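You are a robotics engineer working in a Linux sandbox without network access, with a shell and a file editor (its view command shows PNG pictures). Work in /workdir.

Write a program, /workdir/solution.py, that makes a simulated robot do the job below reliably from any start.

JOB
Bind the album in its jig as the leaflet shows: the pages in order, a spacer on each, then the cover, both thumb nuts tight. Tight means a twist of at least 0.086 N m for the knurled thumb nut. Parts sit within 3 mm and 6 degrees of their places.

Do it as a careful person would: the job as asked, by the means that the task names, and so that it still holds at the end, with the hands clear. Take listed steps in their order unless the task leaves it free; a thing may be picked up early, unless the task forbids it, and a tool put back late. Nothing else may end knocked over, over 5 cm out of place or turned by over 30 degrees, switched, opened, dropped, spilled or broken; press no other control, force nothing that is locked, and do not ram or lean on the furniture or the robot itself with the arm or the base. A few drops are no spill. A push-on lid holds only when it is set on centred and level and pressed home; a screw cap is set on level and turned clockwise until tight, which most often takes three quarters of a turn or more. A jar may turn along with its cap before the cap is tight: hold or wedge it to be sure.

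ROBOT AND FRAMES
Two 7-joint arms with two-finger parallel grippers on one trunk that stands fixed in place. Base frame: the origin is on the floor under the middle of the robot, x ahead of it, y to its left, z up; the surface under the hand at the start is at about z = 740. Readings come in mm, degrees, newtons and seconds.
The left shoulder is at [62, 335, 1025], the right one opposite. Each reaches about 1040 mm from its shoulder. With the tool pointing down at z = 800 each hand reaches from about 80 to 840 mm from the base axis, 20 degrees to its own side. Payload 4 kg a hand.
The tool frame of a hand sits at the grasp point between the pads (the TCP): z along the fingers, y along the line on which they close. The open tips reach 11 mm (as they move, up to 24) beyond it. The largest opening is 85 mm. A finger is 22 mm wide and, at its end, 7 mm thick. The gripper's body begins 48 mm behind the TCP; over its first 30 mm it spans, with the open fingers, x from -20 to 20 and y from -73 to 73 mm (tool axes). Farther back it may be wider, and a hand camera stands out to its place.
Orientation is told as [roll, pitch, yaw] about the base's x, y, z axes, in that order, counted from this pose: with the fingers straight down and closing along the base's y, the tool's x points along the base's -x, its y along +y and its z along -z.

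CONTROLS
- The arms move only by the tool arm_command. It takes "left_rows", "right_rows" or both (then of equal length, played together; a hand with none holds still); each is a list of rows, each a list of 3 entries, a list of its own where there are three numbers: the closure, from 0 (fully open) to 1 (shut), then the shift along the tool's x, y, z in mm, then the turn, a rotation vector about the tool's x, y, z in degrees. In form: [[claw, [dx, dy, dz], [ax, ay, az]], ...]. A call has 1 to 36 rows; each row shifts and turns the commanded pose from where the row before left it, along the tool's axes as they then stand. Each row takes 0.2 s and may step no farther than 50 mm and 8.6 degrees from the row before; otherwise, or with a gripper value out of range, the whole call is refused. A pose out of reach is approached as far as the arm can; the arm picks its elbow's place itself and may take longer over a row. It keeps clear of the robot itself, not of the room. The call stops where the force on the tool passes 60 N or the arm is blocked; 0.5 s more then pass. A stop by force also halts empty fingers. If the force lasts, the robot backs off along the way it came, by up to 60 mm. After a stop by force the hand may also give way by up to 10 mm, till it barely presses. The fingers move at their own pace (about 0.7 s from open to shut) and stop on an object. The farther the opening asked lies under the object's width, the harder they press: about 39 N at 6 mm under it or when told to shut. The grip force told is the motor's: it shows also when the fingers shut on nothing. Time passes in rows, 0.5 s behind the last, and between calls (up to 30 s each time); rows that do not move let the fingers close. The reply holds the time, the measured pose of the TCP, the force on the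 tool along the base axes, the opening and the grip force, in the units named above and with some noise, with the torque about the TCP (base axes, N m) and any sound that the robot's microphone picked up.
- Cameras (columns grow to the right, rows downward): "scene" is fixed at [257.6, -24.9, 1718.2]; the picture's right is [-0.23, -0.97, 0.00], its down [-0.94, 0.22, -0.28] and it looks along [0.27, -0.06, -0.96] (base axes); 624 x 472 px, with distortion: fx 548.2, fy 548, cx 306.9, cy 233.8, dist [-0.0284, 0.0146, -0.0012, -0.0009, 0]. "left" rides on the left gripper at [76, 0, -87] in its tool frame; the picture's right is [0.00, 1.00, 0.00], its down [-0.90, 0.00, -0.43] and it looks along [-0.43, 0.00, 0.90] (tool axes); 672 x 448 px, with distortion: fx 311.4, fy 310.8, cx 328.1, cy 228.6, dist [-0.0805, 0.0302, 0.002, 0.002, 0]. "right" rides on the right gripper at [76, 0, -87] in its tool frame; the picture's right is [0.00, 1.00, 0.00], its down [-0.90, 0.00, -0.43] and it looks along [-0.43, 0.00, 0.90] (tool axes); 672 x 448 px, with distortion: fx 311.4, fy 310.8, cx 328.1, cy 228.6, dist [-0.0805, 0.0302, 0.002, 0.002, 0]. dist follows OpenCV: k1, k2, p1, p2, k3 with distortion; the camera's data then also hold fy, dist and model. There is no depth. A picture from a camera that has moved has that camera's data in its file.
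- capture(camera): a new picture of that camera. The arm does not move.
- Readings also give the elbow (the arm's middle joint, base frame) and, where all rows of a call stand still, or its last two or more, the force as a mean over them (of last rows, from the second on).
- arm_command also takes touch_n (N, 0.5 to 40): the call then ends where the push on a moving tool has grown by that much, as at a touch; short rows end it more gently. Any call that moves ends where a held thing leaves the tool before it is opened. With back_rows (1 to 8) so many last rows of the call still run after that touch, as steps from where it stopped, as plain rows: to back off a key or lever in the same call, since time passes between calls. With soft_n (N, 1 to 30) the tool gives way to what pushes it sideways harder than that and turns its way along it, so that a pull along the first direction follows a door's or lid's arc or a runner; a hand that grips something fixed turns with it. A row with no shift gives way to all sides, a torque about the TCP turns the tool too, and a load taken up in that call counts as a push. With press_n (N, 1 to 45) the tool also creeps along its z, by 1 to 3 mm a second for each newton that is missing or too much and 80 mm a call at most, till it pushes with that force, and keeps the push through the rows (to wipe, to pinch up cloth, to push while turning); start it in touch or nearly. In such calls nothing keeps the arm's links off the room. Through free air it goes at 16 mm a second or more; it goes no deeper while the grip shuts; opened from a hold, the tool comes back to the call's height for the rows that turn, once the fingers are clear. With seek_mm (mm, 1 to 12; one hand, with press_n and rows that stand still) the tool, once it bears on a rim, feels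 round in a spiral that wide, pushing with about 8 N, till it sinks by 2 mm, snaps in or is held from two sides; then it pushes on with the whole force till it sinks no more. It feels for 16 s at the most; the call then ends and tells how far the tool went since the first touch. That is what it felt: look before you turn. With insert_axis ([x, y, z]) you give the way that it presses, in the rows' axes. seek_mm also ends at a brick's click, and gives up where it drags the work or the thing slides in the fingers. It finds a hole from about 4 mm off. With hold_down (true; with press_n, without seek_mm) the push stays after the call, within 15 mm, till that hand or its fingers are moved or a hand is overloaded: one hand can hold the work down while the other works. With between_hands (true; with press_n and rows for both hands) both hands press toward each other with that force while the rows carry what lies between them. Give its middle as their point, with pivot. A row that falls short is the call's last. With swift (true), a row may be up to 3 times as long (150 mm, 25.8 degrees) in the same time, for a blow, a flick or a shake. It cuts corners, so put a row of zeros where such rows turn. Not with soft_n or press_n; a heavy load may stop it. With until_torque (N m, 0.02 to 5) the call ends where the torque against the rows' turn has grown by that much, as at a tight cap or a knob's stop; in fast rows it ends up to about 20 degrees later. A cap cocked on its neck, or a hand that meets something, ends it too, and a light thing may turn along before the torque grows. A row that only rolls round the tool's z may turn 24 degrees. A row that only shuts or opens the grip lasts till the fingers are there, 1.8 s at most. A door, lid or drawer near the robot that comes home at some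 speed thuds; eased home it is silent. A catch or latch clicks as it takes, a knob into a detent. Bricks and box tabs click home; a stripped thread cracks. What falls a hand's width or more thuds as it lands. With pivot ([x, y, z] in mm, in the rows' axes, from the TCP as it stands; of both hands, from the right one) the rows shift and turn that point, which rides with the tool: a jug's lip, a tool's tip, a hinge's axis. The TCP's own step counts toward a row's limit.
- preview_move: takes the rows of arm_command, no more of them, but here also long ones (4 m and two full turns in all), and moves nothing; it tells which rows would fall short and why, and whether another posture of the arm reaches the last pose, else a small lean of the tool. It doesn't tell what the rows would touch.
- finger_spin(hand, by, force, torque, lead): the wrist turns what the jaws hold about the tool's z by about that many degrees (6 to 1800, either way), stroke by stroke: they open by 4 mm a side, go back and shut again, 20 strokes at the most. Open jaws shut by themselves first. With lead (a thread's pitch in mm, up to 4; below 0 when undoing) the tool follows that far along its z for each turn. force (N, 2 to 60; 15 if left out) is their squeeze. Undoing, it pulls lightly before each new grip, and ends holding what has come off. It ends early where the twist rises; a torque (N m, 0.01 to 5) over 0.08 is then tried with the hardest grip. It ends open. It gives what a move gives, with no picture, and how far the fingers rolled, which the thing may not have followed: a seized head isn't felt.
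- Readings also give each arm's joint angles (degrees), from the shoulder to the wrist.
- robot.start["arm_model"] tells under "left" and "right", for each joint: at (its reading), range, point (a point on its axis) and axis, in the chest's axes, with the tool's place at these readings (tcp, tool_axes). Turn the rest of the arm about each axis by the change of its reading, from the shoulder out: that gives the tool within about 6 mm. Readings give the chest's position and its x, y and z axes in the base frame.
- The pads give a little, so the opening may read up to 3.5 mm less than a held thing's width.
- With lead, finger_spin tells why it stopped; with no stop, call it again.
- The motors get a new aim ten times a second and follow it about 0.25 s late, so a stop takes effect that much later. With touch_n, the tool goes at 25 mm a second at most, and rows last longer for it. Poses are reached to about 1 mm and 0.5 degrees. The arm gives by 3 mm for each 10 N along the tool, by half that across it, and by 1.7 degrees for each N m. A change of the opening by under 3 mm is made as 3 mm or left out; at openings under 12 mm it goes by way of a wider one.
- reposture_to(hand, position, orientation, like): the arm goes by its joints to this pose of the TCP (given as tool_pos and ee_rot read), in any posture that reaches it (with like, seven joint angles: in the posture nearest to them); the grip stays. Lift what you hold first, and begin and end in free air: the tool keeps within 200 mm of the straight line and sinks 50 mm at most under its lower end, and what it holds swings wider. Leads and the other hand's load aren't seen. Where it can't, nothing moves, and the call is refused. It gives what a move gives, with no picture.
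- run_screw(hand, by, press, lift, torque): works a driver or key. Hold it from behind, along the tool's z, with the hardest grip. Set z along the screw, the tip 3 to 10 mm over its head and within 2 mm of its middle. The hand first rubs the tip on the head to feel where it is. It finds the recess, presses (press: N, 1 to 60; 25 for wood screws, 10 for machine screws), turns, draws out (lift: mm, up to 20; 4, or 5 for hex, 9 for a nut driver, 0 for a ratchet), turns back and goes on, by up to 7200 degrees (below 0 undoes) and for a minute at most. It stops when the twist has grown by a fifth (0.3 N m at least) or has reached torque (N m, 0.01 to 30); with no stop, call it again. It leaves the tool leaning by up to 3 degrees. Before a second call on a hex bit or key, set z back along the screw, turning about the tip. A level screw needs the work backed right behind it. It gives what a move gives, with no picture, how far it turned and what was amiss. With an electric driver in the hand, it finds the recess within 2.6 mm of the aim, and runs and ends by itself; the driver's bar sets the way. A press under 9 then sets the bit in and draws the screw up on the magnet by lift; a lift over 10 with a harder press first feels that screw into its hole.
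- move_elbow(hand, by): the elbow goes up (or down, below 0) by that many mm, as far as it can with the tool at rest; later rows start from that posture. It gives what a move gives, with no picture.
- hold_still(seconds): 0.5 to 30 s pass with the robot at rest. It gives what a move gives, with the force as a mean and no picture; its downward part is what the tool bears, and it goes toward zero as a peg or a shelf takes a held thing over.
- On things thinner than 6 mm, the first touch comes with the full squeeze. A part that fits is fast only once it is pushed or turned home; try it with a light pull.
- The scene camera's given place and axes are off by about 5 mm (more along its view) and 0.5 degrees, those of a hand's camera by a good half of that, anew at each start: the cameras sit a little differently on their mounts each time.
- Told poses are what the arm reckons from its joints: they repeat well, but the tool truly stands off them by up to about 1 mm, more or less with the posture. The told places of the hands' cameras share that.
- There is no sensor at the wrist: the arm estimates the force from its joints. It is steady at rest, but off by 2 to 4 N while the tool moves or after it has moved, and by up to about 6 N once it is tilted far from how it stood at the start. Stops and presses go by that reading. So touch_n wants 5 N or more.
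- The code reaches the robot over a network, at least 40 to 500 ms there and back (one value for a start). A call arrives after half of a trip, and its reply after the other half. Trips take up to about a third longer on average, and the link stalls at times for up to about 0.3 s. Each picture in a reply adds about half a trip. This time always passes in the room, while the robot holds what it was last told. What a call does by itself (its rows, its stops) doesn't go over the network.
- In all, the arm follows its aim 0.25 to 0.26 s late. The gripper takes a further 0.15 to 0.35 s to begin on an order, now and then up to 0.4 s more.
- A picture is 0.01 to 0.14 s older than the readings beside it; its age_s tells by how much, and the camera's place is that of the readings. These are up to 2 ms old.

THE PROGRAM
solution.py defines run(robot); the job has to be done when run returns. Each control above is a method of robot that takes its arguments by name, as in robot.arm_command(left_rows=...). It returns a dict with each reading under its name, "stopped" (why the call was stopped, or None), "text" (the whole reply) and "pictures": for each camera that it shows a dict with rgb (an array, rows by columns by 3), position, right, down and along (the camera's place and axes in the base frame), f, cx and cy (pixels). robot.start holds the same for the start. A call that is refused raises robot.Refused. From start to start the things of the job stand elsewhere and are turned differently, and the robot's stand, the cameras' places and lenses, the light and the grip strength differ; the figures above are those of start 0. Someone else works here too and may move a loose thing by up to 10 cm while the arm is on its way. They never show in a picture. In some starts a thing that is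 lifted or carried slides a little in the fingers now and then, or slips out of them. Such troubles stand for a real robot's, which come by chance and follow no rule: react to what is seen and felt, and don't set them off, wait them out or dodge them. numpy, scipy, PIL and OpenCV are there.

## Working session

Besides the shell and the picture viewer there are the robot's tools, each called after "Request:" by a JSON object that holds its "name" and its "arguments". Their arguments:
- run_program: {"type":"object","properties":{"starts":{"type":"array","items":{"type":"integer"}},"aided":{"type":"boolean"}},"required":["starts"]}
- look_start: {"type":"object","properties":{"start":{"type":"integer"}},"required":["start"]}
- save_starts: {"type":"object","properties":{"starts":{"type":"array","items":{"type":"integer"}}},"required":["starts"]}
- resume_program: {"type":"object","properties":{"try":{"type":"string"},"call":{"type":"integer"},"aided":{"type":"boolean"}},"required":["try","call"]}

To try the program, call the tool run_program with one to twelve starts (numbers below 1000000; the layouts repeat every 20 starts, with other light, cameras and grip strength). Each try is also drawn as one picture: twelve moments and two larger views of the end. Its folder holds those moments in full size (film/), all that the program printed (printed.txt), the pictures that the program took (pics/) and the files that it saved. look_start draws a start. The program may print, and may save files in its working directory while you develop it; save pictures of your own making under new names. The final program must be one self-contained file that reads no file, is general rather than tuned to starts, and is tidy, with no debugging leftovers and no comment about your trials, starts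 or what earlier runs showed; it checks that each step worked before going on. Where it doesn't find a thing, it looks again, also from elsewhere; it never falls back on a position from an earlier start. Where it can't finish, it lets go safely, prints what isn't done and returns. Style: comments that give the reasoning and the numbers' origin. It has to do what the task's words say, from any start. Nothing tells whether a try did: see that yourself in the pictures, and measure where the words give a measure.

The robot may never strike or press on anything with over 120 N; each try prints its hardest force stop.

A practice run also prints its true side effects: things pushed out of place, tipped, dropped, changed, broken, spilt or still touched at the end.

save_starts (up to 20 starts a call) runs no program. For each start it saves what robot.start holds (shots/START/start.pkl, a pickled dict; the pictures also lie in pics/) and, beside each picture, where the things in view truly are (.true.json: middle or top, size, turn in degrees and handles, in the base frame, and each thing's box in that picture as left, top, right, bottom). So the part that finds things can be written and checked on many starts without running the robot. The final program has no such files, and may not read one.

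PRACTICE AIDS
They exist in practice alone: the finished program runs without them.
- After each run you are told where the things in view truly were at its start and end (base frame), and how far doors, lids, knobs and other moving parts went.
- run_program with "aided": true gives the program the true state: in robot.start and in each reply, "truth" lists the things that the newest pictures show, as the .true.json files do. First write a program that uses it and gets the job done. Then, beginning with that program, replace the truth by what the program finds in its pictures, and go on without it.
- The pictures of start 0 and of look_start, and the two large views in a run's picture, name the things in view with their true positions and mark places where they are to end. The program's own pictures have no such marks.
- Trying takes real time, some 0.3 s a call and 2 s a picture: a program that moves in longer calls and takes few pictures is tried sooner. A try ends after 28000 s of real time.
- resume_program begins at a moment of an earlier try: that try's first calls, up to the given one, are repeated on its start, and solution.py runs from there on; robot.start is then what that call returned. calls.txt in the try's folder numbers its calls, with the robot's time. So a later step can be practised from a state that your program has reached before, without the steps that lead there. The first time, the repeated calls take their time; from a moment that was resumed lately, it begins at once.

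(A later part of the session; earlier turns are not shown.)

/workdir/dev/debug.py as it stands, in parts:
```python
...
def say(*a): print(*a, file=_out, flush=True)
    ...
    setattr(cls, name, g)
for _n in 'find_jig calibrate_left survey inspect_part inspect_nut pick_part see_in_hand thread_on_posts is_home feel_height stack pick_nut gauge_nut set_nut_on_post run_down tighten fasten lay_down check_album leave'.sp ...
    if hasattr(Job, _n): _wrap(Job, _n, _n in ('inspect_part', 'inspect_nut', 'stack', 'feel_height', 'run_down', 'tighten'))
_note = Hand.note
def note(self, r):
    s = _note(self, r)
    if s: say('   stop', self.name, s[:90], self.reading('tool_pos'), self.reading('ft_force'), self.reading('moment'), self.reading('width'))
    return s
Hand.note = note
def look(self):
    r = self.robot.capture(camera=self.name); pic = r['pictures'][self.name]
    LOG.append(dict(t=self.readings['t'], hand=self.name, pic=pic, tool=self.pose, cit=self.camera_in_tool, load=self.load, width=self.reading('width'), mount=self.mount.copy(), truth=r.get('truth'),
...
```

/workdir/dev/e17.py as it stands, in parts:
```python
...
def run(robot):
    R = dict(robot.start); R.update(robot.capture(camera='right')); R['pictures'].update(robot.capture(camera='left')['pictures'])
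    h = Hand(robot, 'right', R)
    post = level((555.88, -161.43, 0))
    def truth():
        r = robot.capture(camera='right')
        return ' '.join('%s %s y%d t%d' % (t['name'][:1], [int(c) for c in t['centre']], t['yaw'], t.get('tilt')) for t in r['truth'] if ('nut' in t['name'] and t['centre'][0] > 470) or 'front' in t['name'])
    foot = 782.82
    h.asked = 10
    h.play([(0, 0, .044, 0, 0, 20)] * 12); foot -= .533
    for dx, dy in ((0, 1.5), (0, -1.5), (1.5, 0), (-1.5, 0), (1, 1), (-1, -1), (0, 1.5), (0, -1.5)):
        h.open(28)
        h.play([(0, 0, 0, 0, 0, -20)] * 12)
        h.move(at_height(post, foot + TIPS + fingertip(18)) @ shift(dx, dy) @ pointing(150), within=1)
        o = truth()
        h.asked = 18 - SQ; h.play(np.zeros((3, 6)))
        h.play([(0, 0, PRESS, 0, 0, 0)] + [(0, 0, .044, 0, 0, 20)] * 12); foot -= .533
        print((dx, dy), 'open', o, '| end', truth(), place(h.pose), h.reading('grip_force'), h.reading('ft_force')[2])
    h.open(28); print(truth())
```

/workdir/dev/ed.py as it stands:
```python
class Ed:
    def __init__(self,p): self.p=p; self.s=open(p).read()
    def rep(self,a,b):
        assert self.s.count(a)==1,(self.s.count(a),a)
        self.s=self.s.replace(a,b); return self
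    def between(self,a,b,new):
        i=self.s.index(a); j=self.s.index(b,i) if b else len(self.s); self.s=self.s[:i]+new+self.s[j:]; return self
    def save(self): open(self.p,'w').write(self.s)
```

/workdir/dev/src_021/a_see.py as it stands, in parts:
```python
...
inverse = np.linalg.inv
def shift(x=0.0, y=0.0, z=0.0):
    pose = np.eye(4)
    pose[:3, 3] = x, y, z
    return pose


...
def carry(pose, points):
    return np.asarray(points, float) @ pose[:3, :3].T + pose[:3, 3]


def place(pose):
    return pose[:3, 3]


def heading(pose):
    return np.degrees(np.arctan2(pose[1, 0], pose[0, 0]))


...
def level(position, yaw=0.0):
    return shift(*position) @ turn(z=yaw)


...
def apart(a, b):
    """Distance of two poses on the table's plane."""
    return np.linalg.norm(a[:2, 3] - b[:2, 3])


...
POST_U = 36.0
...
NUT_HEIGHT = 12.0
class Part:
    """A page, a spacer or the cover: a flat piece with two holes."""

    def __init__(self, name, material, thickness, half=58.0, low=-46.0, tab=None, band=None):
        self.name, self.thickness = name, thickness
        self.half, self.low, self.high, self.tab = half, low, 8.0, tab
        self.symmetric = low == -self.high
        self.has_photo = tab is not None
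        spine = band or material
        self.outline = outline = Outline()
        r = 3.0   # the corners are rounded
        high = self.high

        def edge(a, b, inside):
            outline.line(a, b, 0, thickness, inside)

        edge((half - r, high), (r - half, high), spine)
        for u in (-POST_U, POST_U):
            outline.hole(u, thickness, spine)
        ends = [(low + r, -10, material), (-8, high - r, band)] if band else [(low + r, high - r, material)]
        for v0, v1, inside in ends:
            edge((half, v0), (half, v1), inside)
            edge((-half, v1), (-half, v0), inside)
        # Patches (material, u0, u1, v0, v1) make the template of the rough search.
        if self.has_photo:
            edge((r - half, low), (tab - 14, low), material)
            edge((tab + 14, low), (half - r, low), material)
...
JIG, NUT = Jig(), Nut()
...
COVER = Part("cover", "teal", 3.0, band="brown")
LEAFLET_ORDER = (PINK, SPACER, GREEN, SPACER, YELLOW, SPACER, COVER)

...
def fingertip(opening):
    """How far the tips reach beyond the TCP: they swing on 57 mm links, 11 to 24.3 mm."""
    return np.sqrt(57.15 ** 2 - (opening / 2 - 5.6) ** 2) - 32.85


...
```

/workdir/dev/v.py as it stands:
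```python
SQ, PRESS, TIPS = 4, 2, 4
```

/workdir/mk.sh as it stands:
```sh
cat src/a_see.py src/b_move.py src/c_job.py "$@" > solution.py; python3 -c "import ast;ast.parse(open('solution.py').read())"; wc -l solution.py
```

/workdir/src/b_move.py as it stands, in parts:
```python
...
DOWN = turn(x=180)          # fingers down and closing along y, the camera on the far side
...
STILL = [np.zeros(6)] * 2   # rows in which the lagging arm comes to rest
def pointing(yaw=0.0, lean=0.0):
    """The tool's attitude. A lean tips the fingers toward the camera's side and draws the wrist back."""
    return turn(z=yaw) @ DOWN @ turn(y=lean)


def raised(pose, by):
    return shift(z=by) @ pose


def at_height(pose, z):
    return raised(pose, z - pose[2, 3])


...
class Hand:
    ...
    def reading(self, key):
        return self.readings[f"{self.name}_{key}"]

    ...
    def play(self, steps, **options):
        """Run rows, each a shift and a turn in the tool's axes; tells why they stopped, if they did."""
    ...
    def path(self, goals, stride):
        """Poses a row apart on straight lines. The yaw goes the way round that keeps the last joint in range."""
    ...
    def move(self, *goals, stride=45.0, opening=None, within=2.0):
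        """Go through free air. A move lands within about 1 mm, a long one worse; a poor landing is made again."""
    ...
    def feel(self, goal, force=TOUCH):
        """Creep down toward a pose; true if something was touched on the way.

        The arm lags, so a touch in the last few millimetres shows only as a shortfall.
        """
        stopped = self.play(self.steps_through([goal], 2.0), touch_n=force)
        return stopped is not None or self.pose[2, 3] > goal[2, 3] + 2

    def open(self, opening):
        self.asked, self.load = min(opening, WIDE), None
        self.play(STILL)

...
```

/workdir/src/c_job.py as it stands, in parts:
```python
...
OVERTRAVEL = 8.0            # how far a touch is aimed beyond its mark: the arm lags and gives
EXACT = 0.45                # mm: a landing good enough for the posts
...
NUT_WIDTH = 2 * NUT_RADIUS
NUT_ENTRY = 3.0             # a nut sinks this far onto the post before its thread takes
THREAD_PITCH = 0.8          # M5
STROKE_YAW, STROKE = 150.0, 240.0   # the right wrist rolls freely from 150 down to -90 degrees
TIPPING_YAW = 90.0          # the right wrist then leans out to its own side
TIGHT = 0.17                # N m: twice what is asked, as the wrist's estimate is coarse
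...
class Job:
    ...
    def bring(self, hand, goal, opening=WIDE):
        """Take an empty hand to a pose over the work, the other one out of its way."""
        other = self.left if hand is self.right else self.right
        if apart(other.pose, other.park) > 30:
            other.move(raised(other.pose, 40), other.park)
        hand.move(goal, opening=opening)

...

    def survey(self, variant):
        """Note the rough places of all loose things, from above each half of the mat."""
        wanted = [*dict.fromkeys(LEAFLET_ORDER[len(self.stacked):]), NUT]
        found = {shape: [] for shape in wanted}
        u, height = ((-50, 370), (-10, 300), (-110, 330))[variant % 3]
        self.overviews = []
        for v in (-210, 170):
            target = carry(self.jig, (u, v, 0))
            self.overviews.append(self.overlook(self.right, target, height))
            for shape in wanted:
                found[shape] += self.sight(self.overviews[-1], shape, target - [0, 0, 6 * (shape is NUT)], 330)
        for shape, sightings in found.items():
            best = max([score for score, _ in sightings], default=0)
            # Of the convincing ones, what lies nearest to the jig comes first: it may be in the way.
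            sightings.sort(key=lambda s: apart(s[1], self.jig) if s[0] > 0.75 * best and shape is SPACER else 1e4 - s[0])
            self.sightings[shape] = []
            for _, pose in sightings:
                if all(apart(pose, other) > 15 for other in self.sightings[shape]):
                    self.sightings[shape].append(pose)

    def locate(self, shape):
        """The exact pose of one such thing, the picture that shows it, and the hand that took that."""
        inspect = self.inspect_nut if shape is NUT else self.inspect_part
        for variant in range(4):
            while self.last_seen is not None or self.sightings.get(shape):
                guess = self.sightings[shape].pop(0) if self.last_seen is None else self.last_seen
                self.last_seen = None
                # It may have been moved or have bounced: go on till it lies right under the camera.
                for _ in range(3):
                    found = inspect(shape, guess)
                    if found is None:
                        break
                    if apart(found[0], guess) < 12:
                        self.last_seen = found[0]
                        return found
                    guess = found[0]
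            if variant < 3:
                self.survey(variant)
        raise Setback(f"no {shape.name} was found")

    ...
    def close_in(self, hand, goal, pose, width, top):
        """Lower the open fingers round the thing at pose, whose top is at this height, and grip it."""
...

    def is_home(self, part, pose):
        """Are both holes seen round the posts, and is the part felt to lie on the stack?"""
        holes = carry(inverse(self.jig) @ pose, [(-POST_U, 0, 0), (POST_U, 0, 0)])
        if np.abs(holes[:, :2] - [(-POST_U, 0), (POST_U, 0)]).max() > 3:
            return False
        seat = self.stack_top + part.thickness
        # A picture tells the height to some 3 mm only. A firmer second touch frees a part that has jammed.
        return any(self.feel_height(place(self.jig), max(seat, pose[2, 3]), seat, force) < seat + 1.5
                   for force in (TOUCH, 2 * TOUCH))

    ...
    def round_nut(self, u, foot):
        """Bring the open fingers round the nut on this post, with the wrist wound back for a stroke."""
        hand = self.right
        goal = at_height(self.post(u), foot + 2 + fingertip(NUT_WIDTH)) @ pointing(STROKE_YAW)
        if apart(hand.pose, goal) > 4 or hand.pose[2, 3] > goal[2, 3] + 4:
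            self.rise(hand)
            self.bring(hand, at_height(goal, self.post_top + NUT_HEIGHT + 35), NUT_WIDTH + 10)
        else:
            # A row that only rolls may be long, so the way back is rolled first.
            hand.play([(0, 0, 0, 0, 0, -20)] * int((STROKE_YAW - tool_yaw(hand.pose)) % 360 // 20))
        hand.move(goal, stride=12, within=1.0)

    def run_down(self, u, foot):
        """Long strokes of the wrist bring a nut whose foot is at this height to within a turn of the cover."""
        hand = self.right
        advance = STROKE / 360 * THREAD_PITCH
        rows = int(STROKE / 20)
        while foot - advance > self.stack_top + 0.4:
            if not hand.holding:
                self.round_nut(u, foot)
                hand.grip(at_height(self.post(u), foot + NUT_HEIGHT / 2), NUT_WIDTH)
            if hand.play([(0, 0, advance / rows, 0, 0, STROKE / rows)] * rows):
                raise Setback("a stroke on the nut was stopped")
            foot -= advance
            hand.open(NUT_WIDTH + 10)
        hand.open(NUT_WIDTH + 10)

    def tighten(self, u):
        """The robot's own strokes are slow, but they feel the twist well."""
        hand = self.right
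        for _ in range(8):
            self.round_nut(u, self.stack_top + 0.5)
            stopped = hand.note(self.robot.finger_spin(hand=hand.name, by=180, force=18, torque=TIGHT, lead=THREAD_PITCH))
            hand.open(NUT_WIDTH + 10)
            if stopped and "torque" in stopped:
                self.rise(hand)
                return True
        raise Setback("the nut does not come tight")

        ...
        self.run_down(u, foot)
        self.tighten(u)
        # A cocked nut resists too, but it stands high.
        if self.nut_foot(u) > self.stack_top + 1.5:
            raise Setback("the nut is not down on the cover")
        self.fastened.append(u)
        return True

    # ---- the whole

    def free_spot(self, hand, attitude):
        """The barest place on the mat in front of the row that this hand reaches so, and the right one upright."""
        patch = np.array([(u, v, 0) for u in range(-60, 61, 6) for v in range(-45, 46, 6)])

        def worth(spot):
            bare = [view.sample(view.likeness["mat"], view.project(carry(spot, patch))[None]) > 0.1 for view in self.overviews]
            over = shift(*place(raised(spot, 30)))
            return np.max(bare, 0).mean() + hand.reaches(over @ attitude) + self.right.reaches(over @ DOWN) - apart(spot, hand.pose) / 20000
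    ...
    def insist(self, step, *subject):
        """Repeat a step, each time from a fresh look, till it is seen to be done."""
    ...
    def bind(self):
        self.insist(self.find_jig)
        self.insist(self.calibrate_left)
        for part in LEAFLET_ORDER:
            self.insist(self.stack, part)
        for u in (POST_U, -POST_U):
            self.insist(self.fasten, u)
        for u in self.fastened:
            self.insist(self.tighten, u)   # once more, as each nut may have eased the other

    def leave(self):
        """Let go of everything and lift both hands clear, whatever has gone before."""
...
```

Request:
{"name": "resume_program", "arguments": {"try": "025_start115", "call": 218, "aided": true}}

```text
start 115: the program ran to its end; ended at 498 s after 61 calls; force stops 0; side effects: none; picture: runs/029_start115/film.png
truly, at the start (base frame, mm): pink album page middle [520.0, -402.0, 760.0], turned -88.0 degrees; spacer strip middle [520.0, 17.0, 759.0], turned -90.0 degrees; green album page middle [520.0, 91.0, 760.0], turned -92.0 degrees; spacer strip middle [520.0, 170.0, 759.0], turned -90.0 degrees; yellow album page middle [520.0, -56.0, 760.0], turned -89.0 degrees; spacer strip middle [520.0, -478.0, 759.0], turned -90.0 degrees; front cover middle [520.0, -305.0, 759.0], turned -91.0 degrees; knurled thumb nut middle [389.0, -21.0, 754.0], turned 78.0 degrees; knurled thumb nut middle [417.0, -479.0, 754.0], turned -145.0 degrees; album project board middle [480.0, -180.0, 750.0], turned -90.0 degrees; back cover middle [520.0, -180.0, 771.0], turned -90.0 degrees
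truly, at the end (base frame, mm): pink album page middle [520.0, -185.0, 762.0], turned -90.0 degrees; spacer strip middle [520.0, -162.0, 763.0], turned -90.0 degrees; green album page middle [521.0, -185.0, 767.0], turned -90.0 degrees; spacer strip middle [520.0, -162.0, 773.0], turned -90.0 degrees; yellow album page middle [520.0, -185.0, 772.0], turned -90.0 degrees; spacer strip middle [520.0, -162.0, 768.0], turned -90.0 degrees; front cover middle [520.0, -181.0, 776.0], turned -90.0 degrees; knurled thumb nut middle [389.0, -21.0, 754.0], turned 78.0 degrees; knurled thumb nut middle [557.0, -162.0, 784.0], turned 112.0 degrees; back cover middle [521.0, -181.0, 771.0], turned -90.0 degrees; album project board middle [480.0, -180.0, 750.0], turned -90.0 degrees; album leaflet middle [809.0, -99.0, 873.0], turned -103.0 degrees
(0, 1.5) open f [519, -180, 776] y-90 t0 k [555, -160, 788] y122 t0 | end f [520, -180, 777] y-90 t0 k [556, -160, 787] y-112 t0 [ 555.8 -160.4  808.8] 17.5 1.4
(0, -1.5) open f [520, -180, 776] y-90 t0 k [556, -160, 787] y-112 t0 | end f [519, -181, 777] y-90 t1 k [556, -162, 788] y22 t2 [ 555.5 -161.7  808.6] 17.8 1.7
(1.5, 0) open f [519, -181, 776] y-90 t0 k [556, -162, 787] y22 t0 | end f [520, -181, 777] y-90 t0 k [557, -162, 787] y157 t0 [ 556.5 -160.8  808.1] 18.3 3.6
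(-1.5, 0) open f [520, -181, 776] y-90 t0 k [557, -161, 786] y158 t0 | end f [519, -180, 778] y-90 t2 k [555, -160, 787] y-68 t2 [ 554.8 -161.9  807.6] 18.3 2.3
(1, 1) open f [520, -180, 776] y-90 t0 k [556, -161, 786] y-68 t0 | end f [521, -179, 777] y-90 t0 k [557, -160, 786] y67 t0 [ 556.2 -160.1  806.6] 17.5 0.8
(-1, -1) open f [520, -179, 776] y-90 t0 k [556, -160, 785] y67 t0 | end f [519, -181, 777] y-90 t0 k [555, -162, 785] y-158 t0 [ 554.9 -162.6  806.8] 18.3 1.9
(0, 1.5) open f [519, -181, 776] y-90 t0 k [555, -162, 785] y-158 t0 | end f [521, -178, 778] y-91 t3 k [557, -159, 785] y-22 t3 [ 556.2 -160.   805.7] 17.7 2.1
(0, -1.5) open f [521, -179, 776] y-90 t0 k [557, -160, 784] y-22 t0 | end f [520, -182, 777] y-90 t2 k [557, -163, 786] y112 t2 [ 556.2 -161.8  806.4] 18.0 0.3
f [520, -181, 776] y-90 t0 k [557, -162, 784] y112 t0
```

```bash
cd /workdir; cat > dev/e18.py <<'EOF'

np.set_printoptions(precision=1, suppress=True, linewidth=200)
def run(robot):
    R = dict(robot.start); R.update(robot.capture(camera='right')); R['pictures'].update(robot.capture(camera='left')['pictures'])
    h = Hand(robot, 'right', R)
    post = level((555.88, -161.0, 0))
    def truth(n):
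        r = robot.capture(camera='right')
        print(n, ' '.join('%s %s y%d t%d' % (t['name'][:1], [int(c) for c in t['centre']], t['yaw'], t.get('tilt')) for t in r['truth'] if ('nut' in t['name'] and t['centre'][0] > 470) or 'front' in t['name']), place(h.pose), h.reading('width'), h.reading('grip_force'), h.reading('ft_force'))
    foot = 782.82
    h.asked = 10
    h.play([(0, 0, .044, 0, 0, 20)] * 12); foot -= .533
    for mode in ('plain', 'push', 'press'):
        h.open(28)
        h.play([(0, 0, 0, 0, 0, -20)] * 12)
        h.move(at_height(post, foot + 4 + fingertip(18)) @ pointing(150), within=1)
        truth(mode + ' open')
        h.asked = 10; h.play(np.zeros((3, 6))); truth(' grip')
        if mode == 'push': h.play([(0, 0, 1, 0, 0, 0)] * 2 + STILL); truth(' pushed')
        o = dict(press_n=6) if mode == 'press' else {}
        for i in range(3):
            h.play([(0, 0, .044, 0, 0, 20)] * 4, **o); truth(' turn')
        foot -= .533
    h.open(28); truth('end')
EOF
sh mk.sh dev/e18.py
```

```text
1323 solution.py
```

Request:
{"name": "resume_program", "arguments": {"try": "025_start115", "call": 218, "aided": true}}

```text
start 115: the program ran to its end; ended at 443 s after 43 calls; force stops 0; side effects: none; picture: runs/030_start115/film.png
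truly, at the start (base frame, mm): pink album page middle [520.0, -402.0, 760.0], turned -88.0 degrees; spacer strip middle [520.0, 17.0, 759.0], turned -90.0 degrees; green album page middle [520.0, 91.0, 760.0], turned -92.0 degrees; spacer strip middle [520.0, 170.0, 759.0], turned -90.0 degrees; yellow album page middle [520.0, -56.0, 760.0], turned -89.0 degrees; spacer strip middle [520.0, -478.0, 759.0], turned -90.0 degrees; front cover middle [520.0, -305.0, 759.0], turned -91.0 degrees; knurled thumb nut middle [389.0, -21.0, 754.0], turned 78.0 degrees; knurled thumb nut middle [417.0, -479.0, 754.0], turned -145.0 degrees; album project board middle [480.0, -180.0, 750.0], turned -90.0 degrees; back cover middle [520.0, -180.0, 771.0], turned -90.0 degrees
truly, at the end (base frame, mm): pink album page middle [520.0, -183.0, 762.0], turned -90.0 degrees; spacer strip middle [520.0, -161.0, 763.0], turned -90.0 degrees; green album page middle [521.0, -184.0, 767.0], turned -90.0 degrees; spacer strip middle [520.0, -161.0, 773.0], turned -90.0 degrees; yellow album page middle [520.0, -184.0, 772.0], turned -90.0 degrees; spacer strip middle [520.0, -161.0, 768.0], turned -90.0 degrees; front cover middle [520.0, -180.0, 776.0], turned -90.0 degrees; knurled thumb nut middle [389.0, -21.0, 754.0], turned 78.0 degrees; knurled thumb nut middle [557.0, -161.0, 786.0], turned 143.0 degrees; back cover middle [521.0, -180.0, 771.0], turned -90.0 degrees; album project board middle [480.0, -180.0, 750.0], turned -90.0 degrees; album leaflet middle [809.0, -99.0, 873.0], turned -103.0 degrees
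plain open f [519, -180, 776] y-90 t0 k [555, -160, 788] y122 t0 [ 555.1 -160.5  810.4] 28.0 0.1 [2.6, -1.9, 1.0]
 grip f [519, -180, 776] y-90 t0 k [555, -161, 788] y125 t0 [ 555.2 -160.4  810.5] 17.2 23.1 [2.1, -2.0, 1.0]
 turn f [519, -181, 776] y-90 t0 k [556, -162, 788] y47 t0 [ 555.7 -160.9  810. ] 17.2 22.8 [2.4, -2.6, 1.3]
 turn f [519, -180, 777] y-90 t0 k [555, -161, 788] y-33 t0 [ 555.3 -160.2  810.3] 17.2 22.9 [3.2, -1.0, -0.1]
 turn f [520, -180, 777] y-90 t1 k [556, -160, 788] y-113 t1 [ 555.5 -160.2  809.9] 17.2 22.6 [1.2, -2.4, 1.4]
push open f [520, -180, 776] y-90 t0 k [556, -160, 787] y-112 t0 [ 555.5 -161.2  809.7] 28.4 0.1 [0.9, -1.5, 2.1]
 grip f [519, -180, 776] y-90 t0 k [556, -161, 787] y-113 t0 [ 555.7 -161.2  809.8] 18.0 26.3 [0.9, -1.3, 2.2]
 pushed f [520, -180, 776] y-90 t0 k [556, -161, 787] y-113 t0 [ 555.8 -161.   809.7] 18.0 26.2 [0.2, -1.8, 6.0]
 turn f [520, -180, 776] y-90 t0 k [556, -161, 787] y180 t0 [ 555.5 -160.8  808.8] 17.2 24.0 [0.6, -0.3, 3.3]
 turn f [519, -181, 776] y-90 t0 k [556, -161, 787] y101 t0 [ 555.3 -161.3  808.5] 17.2 23.4 [0.4, -3.1, 2.0]
 turn f [519, -181, 776] y-90 t0 k [556, -161, 787] y21 t0 [ 555.4 -161.3  808.2] 17.2 23.8 [0.4, -0.7, 4.5]
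press open f [519, -181, 776] y-90 t0 k [556, -161, 787] y21 t0 [ 556.2 -160.6  809.6] 28.4 0.1 [1.5, -0.6, 1.7]
 grip f [520, -180, 776] y-90 t0 k [556, -161, 787] y22 t0 [ 556.1 -160.7  809.5] 18.4 32.8 [1.5, -0.7, 1.5]
 turn f [520, -180, 776] y-90 t0 k [557, -161, 787] y-58 t0 [ 556.4 -160.7  809.2] 18.4 32.5 [-1.6, -1.5, 5.1]
 turn f [520, -180, 776] y-90 t0 k [557, -160, 787] y-138 t0 [ 556.5 -160.3  808.8] 18.0 32.5 [0.2, -1.0, 5.9]
 turn f [520, -180, 776] y-90 t0 k [557, -160, 786] y143 t0 [ 556.7 -160.2  808.4] 18.0 32.4 [-1.4, -3.5, 6.2]
end f [520, -180, 776] y-90 t0 k [557, -161, 786] y143 t0 [ 556.7 -160.3  808.6] 28.0 0.0 [1.2, -3.1, 0.3]
```

```bash
cd /workdir; sed -e 's/h.play(\[(0, 0, PRESS, 0, 0, 0)\] + \[(0, 0, .044, 0, 0, 20)\] \* 12)/h.play(STILL + [(0, 0, 0, 0, 0, 20)] * 12, press_n=PRESS)/' -e 's/h.play(\[(0, 0, .044, 0, 0, 20)\] \* 12); foot -= .533$/h.play([(0, 0, 0, 0, 0, 20)] * 12, press_n=PRESS); foot -= .533/' dev/e17.py > dev/e19.py; grep -n press_n dev/e19.py; echo "SQ, PRESS, TIPS = 8, 8, 4" > dev/v.py; sh mk.sh dev/e19.py dev/v.py
```

```text
12:    h.play([(0, 0, 0, 0, 0, 20)] * 12, press_n=PRESS); foot -= .533
19:        h.play(STILL + [(0, 0, 0, 0, 0, 20)] * 12, press_n=PRESS); foot -= .533
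1321 solution.py
```

Request:
{"name": "resume_program", "arguments": {"try": "025_start115", "call": 218, "aided": true}}

```text
start 115: the program ran to its end; ended at 536 s after 62 calls; force stops 0; side effects: none; picture: runs/031_start115/film.png
truly, at the start (base frame, mm): pink album page middle [520.0, -402.0, 760.0], turned -88.0 degrees; spacer strip middle [520.0, 17.0, 759.0], turned -90.0 degrees; green album page middle [520.0, 91.0, 760.0], turned -92.0 degrees; spacer strip middle [520.0, 170.0, 759.0], turned -90.0 degrees; yellow album page middle [520.0, -56.0, 760.0], turned -89.0 degrees; spacer strip middle [520.0, -478.0, 759.0], turned -90.0 degrees; front cover middle [520.0, -305.0, 759.0], turned -91.0 degrees; knurled thumb nut middle [389.0, -21.0, 754.0], turned 78.0 degrees; knurled thumb nut middle [417.0, -479.0, 754.0], turned -145.0 degrees; album project board middle [480.0, -180.0, 750.0], turned -90.0 degrees; back cover middle [520.0, -180.0, 771.0], turned -90.0 degrees
truly, at the end (base frame, mm): pink album page middle [520.0, -184.0, 762.0], turned -90.0 degrees; spacer strip middle [520.0, -161.0, 763.0], turned -90.0 degrees; green album page middle [521.0, -185.0, 767.0], turned -90.0 degrees; spacer strip middle [520.0, -162.0, 773.0], turned -90.0 degrees; yellow album page middle [520.0, -185.0, 772.0], turned -90.0 degrees; spacer strip middle [520.0, -162.0, 768.0], turned -90.0 degrees; front cover middle [520.0, -180.0, 776.0], turned -90.0 degrees; knurled thumb nut middle [389.0, -21.0, 754.0], turned 78.0 degrees; knurled thumb nut middle [557.0, -162.0, 784.0], turned 87.0 degrees; back cover middle [521.0, -181.0, 771.0], turned -90.0 degrees; album project board middle [480.0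, -180.0, 750.0], turned -90.0 degrees; album leaflet middle [809.0, -99.0, 873.0], turned -103.0 degrees
(0, 1.5) open f [520, -180, 776] y-90 t0 k [556, -160, 788] y115 t0 | end f [520, -180, 776] y-90 t0 k [557, -160, 787] y-113 t0 [ 556.4 -160.8  807.9] 24.4 7.5
(0, -1.5) open f [520, -180, 776] y-90 t0 k [557, -160, 787] y-113 t0 | end f [520, -181, 776] y-90 t0 k [556, -162, 787] y22 t0 [ 556.2 -160.6  807.5] 23.5 8.4
(1.5, 0) open f [520, -181, 776] y-90 t0 k [556, -162, 787] y22 t0 | end f [520, -180, 776] y-90 t0 k [557, -161, 786] y157 t0 [ 556.5 -160.7  806.5] 23.7 7.3
(-1.5, 0) open f [520, -180, 776] y-90 t0 k [557, -161, 786] y157 t0 | end f [519, -181, 776] y-90 t0 k [556, -162, 786] y-68 t0 [ 555.6 -161.9  806.2] 24.1 6.3
(1, 1) open f [519, -181, 776] y-90 t0 k [556, -162, 786] y-68 t0 | end f [520, -179, 776] y-90 t0 k [557, -160, 785] y67 t0 [ 556.7 -160.9  805.9] 23.8 7.8
(-1, -1) open f [520, -179, 776] y-90 t0 k [557, -160, 785] y67 t0 | end f [519, -181, 776] y-90 t0 k [556, -162, 785] y-158 t0 [ 555.8 -161.3  804.7] 24.3 7.4
(0, 1.5) open f [520, -181, 776] y-89 t0 k [556, -162, 785] y-158 t0 | end f [520, -179, 776] y-90 t0 k [557, -160, 784] y-32 t0 [ 556.3 -160.8  805.5] 25.4 5.4
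(0, -1.5) open f [520, -179, 776] y-90 t0 k [557, -160, 784] y-32 t0 | end f [520, -180, 776] y-90 t0 k [557, -162, 784] y87 t0 [ 556.4 -160.6  805.8] 31.7 7.9
f [520, -180, 776] y-90 t0 k [557, -162, 784] y87 t0
```

```bash
cd /workdir; cat > dev/p3.py <<'EOF'
import sys; sys.path.insert(0,'dev')
from ed import Ed
e=Ed('src/a_see.py')
e.rep('''low=-46.0, tab=None, band=None):''','''low=-46.0, tab=None, band=None, holes=(-POST_U, POST_U)):''')
e.rep('''        for u in (-POST_U, POST_U):
            outline.hole''','''        for u in holes:
            outline.hole''')
e.rep('''LEAFLET_ORDER = ''','''ALBUM = Part("album", "teal", 3.0, band="brown", holes=())   # the cover with nuts over its holes
LEAFLET_ORDER = ''')
e.save()
e=Ed('src/c_job.py')
e.rep('''TIPPING_YAW = 90.0 ''','''HOLD_DOWN = 8.0             # N: keeps the loose album from riding up over the jig's 3 mm brackets
TIPPING_YAW = 90.0 ''')
e.rep('''    def survey(self, variant):
        """Note the rough places of all loose things, from above each half of the mat."""
        wanted = [*dict.fromkeys(LEAFLET_ORDER[len(self.stacked):]), NUT]
        found = {shape: [] for shape in wanted}
''','''    def survey(self, sought, variant):
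        """Note the rough places of the thing sought and of those needed later, from above each half of the mat."""
        found = {shape: [] for shape in (sought, *LEAFLET_ORDER[len(self.stacked):], NUT)}
''')
e.rep("for shape in wanted:","for shape in found:")
e.rep("self.survey(variant)","self.survey(shape, variant)")
e.rep('''    def is_home(self, part, pose):
        """Are both holes seen round the posts, and is the part felt to lie on the stack?"""
        holes = carry(inverse(self.jig) @ pose, [(-POST_U, 0, 0), (POST_U, 0, 0)])
        if np.abs(holes[:, :2] - [(-POST_U, 0), (POST_U, 0)]).max() > 3:
            return False
''','''    def is_in_line(self, pose):
        """Are both holes of a part at this pose where the posts belong?"""
        return all(apart(pose @ shift(u), self.post(u)) < 3 for u in (-POST_U, POST_U))

    def is_home(self, part, pose):
        """Is the part seen round the posts and felt to lie on the stack?"""
        if not self.is_in_line(pose):
            return False
''')
e.rep('''foot + 2 + fingertip(NUT_WIDTH)) @ pointing(STROKE_YAW)''','''foot + TIPS_OVER_FOOT + fingertip(NUT_WIDTH)) @ pointing(STROKE_YAW)''')
e.rep('''THREAD_PITCH = 0.8 ''','''TIPS_OVER_FOOT = 3.5        # the pads creep 2 mm down a nut that they push on
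THREAD_PITCH = 0.8 ''')
e.rep('''hand.pose[2, 3] > goal[2, 3] + 4:''','''hand.pose[2, 3] > goal[2, 3] + 4:''')
e.rep('''            if hand.play([(0, 0, advance / rows, 0, 0, STROKE / rows)] * rows):
''','''            if hand.play(STILL + [(0, 0, 0, 0, 0, STROKE / rows)] * rows, press_n=HOLD_DOWN, until_torque=2 * TIGHT):
''')
e.rep('''        """The robot's own strokes are slow, but they feel the twist well."""
''','''        """The robot's own strokes feel the twist best. They cannot push, but a lead well over the pitch does."""
''')
e.rep('''            self.round_nut(u, self.stack_top + 0.5)
''','''            self.round_nut(u, self.stack_top)
''')
e.rep("lead=THREAD_PITCH))","lead=3))")
e.rep('''    # ---- the whole
''','''    def seat_album(self):
        """True if the album is seen in the jig. If it has turned out along with a nut, it is lifted back by that nut."""
        home = self.last_seen = at_height(self.jig, self.stack_top)
        pose, _, _ = self.locate(ALBUM)
        if self.is_in_line(pose):
            return True
        hand, pose = self.right, level(place(at_height(pose, self.stack_top)), heading(pose))
        goal = pose @ shift(self.fastened[0], 0, TIPS_OVER_FOOT + fingertip(NUT_WIDTH)) @ DOWN
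        self.bring(hand, raised(goal, 40))
        self.close_in(hand, goal, pose, NUT_WIDTH, self.stack_top + NUT_HEIGHT)
        seated = home @ inverse(hand.load)
        hand.move(raised(hand.pose, 10), raised(seated, 10), stride=10, within=EXACT)
        hand.feel(raised(seated, -OVERTRAVEL))
        hand.open(NUT_WIDTH + 10)
        return False

    # ---- the whole
''')
e.rep('''        for u in (POST_U, -POST_U):
            self.insist(self.fasten, u)
        for u in self.fastened:
            self.insist(self.tighten, u)   # once more, as each nut may have eased the other
''','''        # Both nuts are tightened a second time, as each may have eased the other.
        for step, u in product((self.fasten, self.tighten), (POST_U, -POST_U)):
            self.insist(step, u)
            self.insist(self.seat_album)
''')
e.save()
EOF
python3 dev/p3.py; sed -i 's/check_album/seat_album/' dev/debug.py; cat > dev/res.py <<'EOF'


def resumed(robot, jig, mount, stacked=7, fastened=()):
    R = dict(robot.start); R.update(robot.capture(camera='right')); R['pictures'].update(robot.capture(camera='left')['pictures'])
    class Rb:
        start = R
        def __getattr__(s, n): return getattr(robot, n)
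    job = Job(Rb())
    job.jig = level(jig[:3], jig[3]); job.stacked = list(LEAFLET_ORDER[:stacked]); job.fastened = list(fastened)
    job.right.mount[:] = mount
    for h in (job.left, job.right): h.astray = False; h.asked = h.reading('width')
    return job
EOF
cat > dev/e20.py <<'EOF'
def _run(robot):
    job = resumed(robot, (519.88, -161.44, 759.66, .02), [1.58, -0.64, 0.27, 0.05, 0.1, 0], 7, [36.0])
    job.insist(job.seat_album)
    print([(t['name'], t['centre'], t['yaw'], t.get('tilt')) for t in robot.capture(camera='right')['truth'] if 'cover' in t['name']])
    job.insist(job.fasten, -36.0); job.insist(job.seat_album)
    for u in (36.0, -36.0): job.insist(job.tighten, u); job.insist(job.seat_album)
    job.leave()
EOF
sh mk.sh dev/debug.py dev/res.py dev/e20.py
```

```text
1402 solution.py
```

Request:
{"name": "resume_program", "arguments": {"try": "025_start115", "call": 273, "aided": true}}

```text
start 115: the program ran to its end; ended at 929 s after 150 calls; force stops 0; side effects: none; picture: runs/032_start115/film.png
truly, at the start (base frame, mm): pink album page middle [520.0, -402.0, 760.0], turned -88.0 degrees; spacer strip middle [520.0, 17.0, 759.0], turned -90.0 degrees; green album page middle [520.0, 91.0, 760.0], turned -92.0 degrees; spacer strip middle [520.0, 170.0, 759.0], turned -90.0 degrees; yellow album page middle [520.0, -56.0, 760.0], turned -89.0 degrees; spacer strip middle [520.0, -478.0, 759.0], turned -90.0 degrees; front cover middle [520.0, -305.0, 759.0], turned -91.0 degrees; knurled thumb nut middle [389.0, -21.0, 754.0], turned 78.0 degrees; knurled thumb nut middle [417.0, -479.0, 754.0], turned -145.0 degrees; album project board middle [480.0, -180.0, 750.0], turned -90.0 degrees; back cover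 middle [520.0, -180.0, 771.0], turned -90.0 degrees
truly, at the end (base frame, mm): pink album page middle [519.0, -184.0, 762.0], turned -90.0 degrees; spacer strip middle [519.0, -161.0, 763.0], turned -90.0 degrees; green album page middle [520.0, -183.0, 767.0], turned -90.0 degrees; spacer strip middle [519.0, -160.0, 773.0], turned -90.0 degrees; yellow album page middle [519.0, -183.0, 772.0], turned -90.0 degrees; spacer strip middle [519.0, -160.0, 768.0], turned -90.0 degrees; front cover middle [519.0, -179.0, 776.0], turned -90.0 degrees; knurled thumb nut middle [484.0, -161.0, 784.0], turned -174.0 degrees; knurled thumb nut middle [556.0, -161.0, 784.0], turned -38.0 degrees
[('front cover', [519.0, -179.0, 778.0], -90.0, 1), ('back cover', [520.0, -180.0, 773.0], -89.0, 1)]
Trying again: a stroke on the nut was stopped.
Trying again: a stroke on the nut was stopped.
```

```bash
cd /workdir; grep -v "blob\|look" runs/032_start115/trace.txt | cut -c1-210
```

```text
   fit album [ 539.3  -123.44  777.7     0.12    1.16  -73.43] 0.83
   fit album [ 536.75 -115.06  775.02   -5.58   -5.85  -72.89] 0.67
   fit album [ 539.3  -123.44  777.7     0.12    1.16  -73.43] 0.83
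   fit album [ 539.27 -123.34  777.66    0.02    1.1   -73.41] 0.84
   fit album [ 536.74 -115.05  775.     -5.53   -5.88  -72.93] 0.68
   fit album [ 539.27 -123.34  777.66    0.02    1.1   -73.41] 0.84
   fit album [ 539.28 -123.34  777.67    0.02    1.1   -73.42] 0.84
   fit album [ 532.13 -114.77  754.81   27.77  -33.37  -55.  ] 0.31
   fit album [ 539.28 -123.34  777.67    0.02    1.1   -73.42] 0.84
   fit album [ 539.27 -123.34  777.65    0.03    1.11  -73.42] 0.84
   fit album [ 536.75 -115.04  775.11   -5.57   -5.99  -72.94] 0.69
   fit album [ 539.27 -123.34  777.65    0.03    1.11  -73.42] 0.84
   fit album [ 539.27 -123.33  777.65    0.01    1.1   -73.42] 0.84
   fit album [ 536.72 -115.02  774.77   -5.47   -5.72  -72.92] 0.68
   fit album [ 539.27 -123.33  777.65    0.01    1.1   -73.42] 0.84
546 inspect_part (album [ 519.88 -161.44  777.66    0.      0.      0.02]) -> ([ 539.27 -123.34  777.66    0.02    1.1   -73.41])
   fit album [ 538.86 -123.28  777.75    0.49    0.76  -73.37] 0.92
550 inspect_part (album [ 539.27 -123.34  777.66    0.02    1.1   -73.41]) -> ([ 538.86 -123.28  777.75    0.49    0.76  -73.37])
   stop right stopped in row 7 (right hand): the force on the tool changed by as much as was asked; the  [555.2, -160.4, 807.5] [0.8, 1.6, 2.4] [-0.13, 0.23, -0.06] 18.0
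568 seat_album  -> False
   fit album [ 519.62 -160.68  778.32   -0.57   -0.78    0.33] 0.95
571 inspect_part (album [ 519.88 -161.44  777.66    0.      0.      0.02]) -> ([ 519.62 -160.68  778.32   -0.57   -0.78    0.33])
571 seat_album  -> True
578 survey  -> None
583 inspect_nut (nut [ 565.82 -181.46  753.66    0.      0.      0.  ]) -> None
588 inspect_nut (nut [ 473.95 -205.46  753.66    0.      0.      0.  ]) -> None
593 inspect_nut (nut [385.82 -23.46 753.66   0.     0.     0.  ]) -> ([389.06 -21.55 755.55   0.     0.     0.  ])
603 pick_nut  -> 0 ['load', '[ -0.2    0.    20.25 180.    -0.16  -0.16]']
   stop right stopped in row 6 (right hand): the force on the tool changed by as much as was asked; the  [519.9, -161.4, 806.7] [-0.8, -2.6, 1.6] [0.3, 0.05, 0.06] 17.6
612 gauge_nut  -> None ['load', '[  -2.58    0.     23.03  -46.46 -173.79    0.08]']
   stop right stopped in row 7 (right hand): the force on the tool changed by as much as was asked; the  [482.3, -160.2, 810.1] [1.2, -1.2, 2.8] [0.04, 0.24, 0.07] 17.6
619 set_nut_on_post  -> 781.07 ['load', '[  -2.58    0.     23.03  -46.46 -173.79    0.08]']
   stop right stopped in row 9 (right hand): the torque grew by the amount asked; the commanded pose is  [484.2, -160.8, 806.3] [-0.4, -1.7, 0.5] [-0.07, 0.26, -0.07] 17.6
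659 run_down RAISED a stroke on the nut was stopped
659 fasten RAISED a stroke on the nut was stopped
666 inspect_nut (nut [ 483.48 -160.62  757.66    0.24   -0.   -120.6 ]) -> ([ 484.4  -161.36  787.02    0.      0.      0.  ])
   stop right stopped in row 8 (right hand): the force on the tool changed by as much as was asked; the  [484.6, -160.9, 817.0] [0.2, -2.7, 2.1] [0.02, -0.01, 0.05] 0.0
674 feel_height ([ 483.88 -161.45  785.66] 797.66 789.66) -> 792.95
   stop right stopped in row 8 (right hand): the torque grew by the amount asked; the commanded pose is  [485.0, -160.0, 805.1] [-1.0, -2.9, 1.6] [0.23, 0.27, 0.07] 17.2
761 run_down RAISED a stroke on the nut was stopped
761 fasten RAISED a stroke on the nut was stopped
769 inspect_nut (nut [ 484.39 -160.19  757.66   -0.21   -0.37 -112.3 ]) -> ([ 484.62 -161.52  785.32    0.      0.      0.  ])
   stop right stopped in row 9 (right hand): the force on the tool changed by as much as was asked; the  [484.7, -160.8, 814.5] [0.1, -0.7, 3.0] [-0.18, 0.18, 0.07] 0.0
776 feel_height ([ 483.88 -161.45  785.66] 797.66 789.66) -> 790.47
778 run_down (-36.00 778.47) -> None
   stop right the twist at the wrist rose to the torque asked for [483.6, -160.2, 805.2] [1.1, -3.6, 1.3] [0.4, 0.19, -0.09] 28.4
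852 tighten (-36.00) -> True
   stop right stopped in row 11 (right hand): the force on the tool changed by as much as was asked; the [483.2, -161.4, 813.4] [0.4, -2.0, 1.8] [0.17, 0.02, 0.04] 0.0
861 feel_height ([ 483.88 -161.45  785.66] 797.66 789.66) -> 789.37
861 fasten  -> True
   fit album [ 520.58 -160.71  777.63    0.53    1.83    0.03] 0.87
862 inspect_part (album [ 519.88 -161.44  777.66    0.      0.      0.02]) -> ([ 520.58 -160.71  777.63    0.53    1.83    0.03])
862 seat_album  -> True
   stop right the twist at the wrist rose to the torque asked for [556.1, -161.9, 805.9] [0.2, -2.5, 1.2] [0.3, 0.25, -0.12] 28.4
886 tighten (36.00) -> True
   fit album [ 520.51 -161.24  777.4    -0.37    1.43   -0.1 ] 0.84
892 inspect_part (album [ 519.88 -161.44  777.66    0.      0.      0.02]) -> ([ 520.51 -161.24  777.4    -0.37    1.43   -0.1 ])
892 seat_album  -> True
   stop right the twist at the wrist rose to the torque asked for [483.7, -160.3, 805.4] [0.6, -3.3, 1.0] [0.27, 0.21, -0.01] 28.0
914 tighten (-36.00) -> True
   fit album [ 520.61 -160.63  777.93    1.25    1.9    -0.16] 0.87
920 inspect_part (album [ 519.88 -161.44  777.66    0.      0.      0.02]) -> ([ 520.61 -160.63  777.93    1.25    1.9    -0.16])
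920 seat_album  -> True
928 leave  -> None
real s 520.6789441108704
```

```bash
cd /workdir; python3 - <<'EOF'
import sys; sys.path.insert(0,'dev')
from ed import Ed
Ed('src/c_job.py').rep(", press_n=HOLD_DOWN, until_torque=2 * TIGHT)", ", press_n=HOLD_DOWN)").save()
Ed('dev/debug.py').rep("    s = _note(self, r)\n","    s = _note(self, r)\n    if 'fingers rolled' in r['text']: say('   spin', [l for l in r['text'].split('\\n') if 'rolled' in l or 'sound' in l], bool(s))\n    elif 'sound' in r['text'] or 'heard' in r['text']: say('   SOUND', [l for l in r['text'].split('\\n') if 'sound' in l or 'heard' in l])\n").save()
EOF
sh mk.sh dev/debug.py; for s in 103 113; do grep -B7 -A12 "RAISED" runs/025_start$s/trace.txt | grep -v "blob\|look" | cut -c1-170 | head -32; echo; done; grep -h "calib" runs/025*/trace.txt | grep -B1 calibrate_left | grep -v "^--" | grep -v _left | awk -F']' '{print $2}' | cut -c1-6 | tr '\n' ' '
```

```text
1385 solution.py
75 is_home  -> False
84 pick_part  -> None ['load', '[  -0.72  -19.     13.84 -179.6     0.14   -0.47]']
   fit pink page [ 518.78 -328.3   798.04   -0.09   -0.18    1.63] 0.98
84 see_in_hand  -> None ['load', '[  -1.5   -18.18   14.32 -179.75    0.19   -0.1 ]']
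   stop right stopped in row 9 (right hand): the held thing left the tool; the commanded pose is now the [519.3, -129.0, 810.6] [2.0, -0.2, 0.9] [-0.01, 0.29, 0.13] 43.3
   MOVE FAILED the fingers do not hold it goal [ 521.1  -128.97  809.83  179.75   -0.01    0.13] at [ 519.3  -129.    810.6   179.9     0.47    0.16] miss 2.0 [0.7, 48.2,
86 thread_on_posts RAISED the fingers do not hold it
86 stack RAISED the fingers do not hold it
   fit pink page [ 519.69 -110.09  762.22    0.24   -0.11   -0.32] 0.91
90 inspect_part (pink page [ 517.73 -110.85  757.54    0.15   -0.03    0.42]) -> ([ 519.69 -110.09  762.22    0.24   -0.11   -0.32])
   stop right stopped in row 6 (right hand): the force on the tool changed by as much as was asked; the  [519.8, -111.1, 785.6] [0.7, 0.0, 2.4] [0.04, 0.2, 0.15] 0.0
96 feel_height ([ 519.63 -110.85  759.54] 762.22 761.54 6.00) -> 761.55
96 is_home  -> True
96 stack (pink page) -> True
   fit spacer [520.27  66.86 761.56  -0.2   -0.9    0.15] 0.99
98 inspect_part (spacer [520.29  68.05 759.53   0.     0.     0.  ]) -> ([520.27  66.86 761.56  -0.2   -0.9    0.15])
98 is_home  -> False
106 pick_part  -> None ['load', '[  1.17   0.    17.44 179.9   -0.55   0.  ]']

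608 inspect_nut (nut [ 532.85 -277.2   753.64    0.      0.      0.  ]) -> ([ 533.8  -275.65  756.68    0.      0.      0.  ])
619 pick_nut  -> 0 ['load', '[  -0.34    0.     20.42 -179.9     0.     -0.16]']
   stop right stopped in row 11 (right hand): the held thing left the tool; the commanded pose is now th [584.6, -178.2, 830.0] [-0.5, -0.3, -0.5] [-0.11, -0.08, -0.14] 9
   MOVE FAILED the fingers do not hold it goal [ 619.   -109.14  829.5    46.59  173.87    0.  ] at [ 584.6  -178.2   830.    129.65  124.76    0.33] miss 77.2 [-10.9, 56
622 gauge_nut RAISED the fingers do not hold it
622 set_nut_on_post RAISED the fingers do not hold it
622 fasten RAISED the fingers do not hold it
--
670 inspect_nut (nut [ 484.99 -170.11  759.06  -84.36  -83.52  -58.79]) -> ([ 486.57 -172.15  759.07   69.86   68.91  -69.86])
   stop right stopped in row 6 (right hand): the held thing left the tool; the commanded pose is now the [486.4, -171.9, 830.8] [-0.3, -0.8, 0.0] [0.02, -0.04, -0.23] 9.7
   MOVE FAILED the fingers do not hold it goal [ 486.1  -172.2   829.73 -128.6  -125.94    0.44] at [ 486.4  -171.9   830.8  -128.6  -125.94    0.44] miss 1.2 [16.6, 35.2
683 pick_nut RAISED the fingers do not hold it
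683 fasten RAISED the fingers do not hold it
691 inspect_nut (nut [ 486.34 -171.81  757.65   70.3    68.74  -70.18]) -> ([ 477.72 -180.35  757.27    0.      0.      0.  ])

 0.98   0.50   0.93   0.93   0.94   0.94   0.75   0.94   0.93   0.78   0.93   0.85  
```

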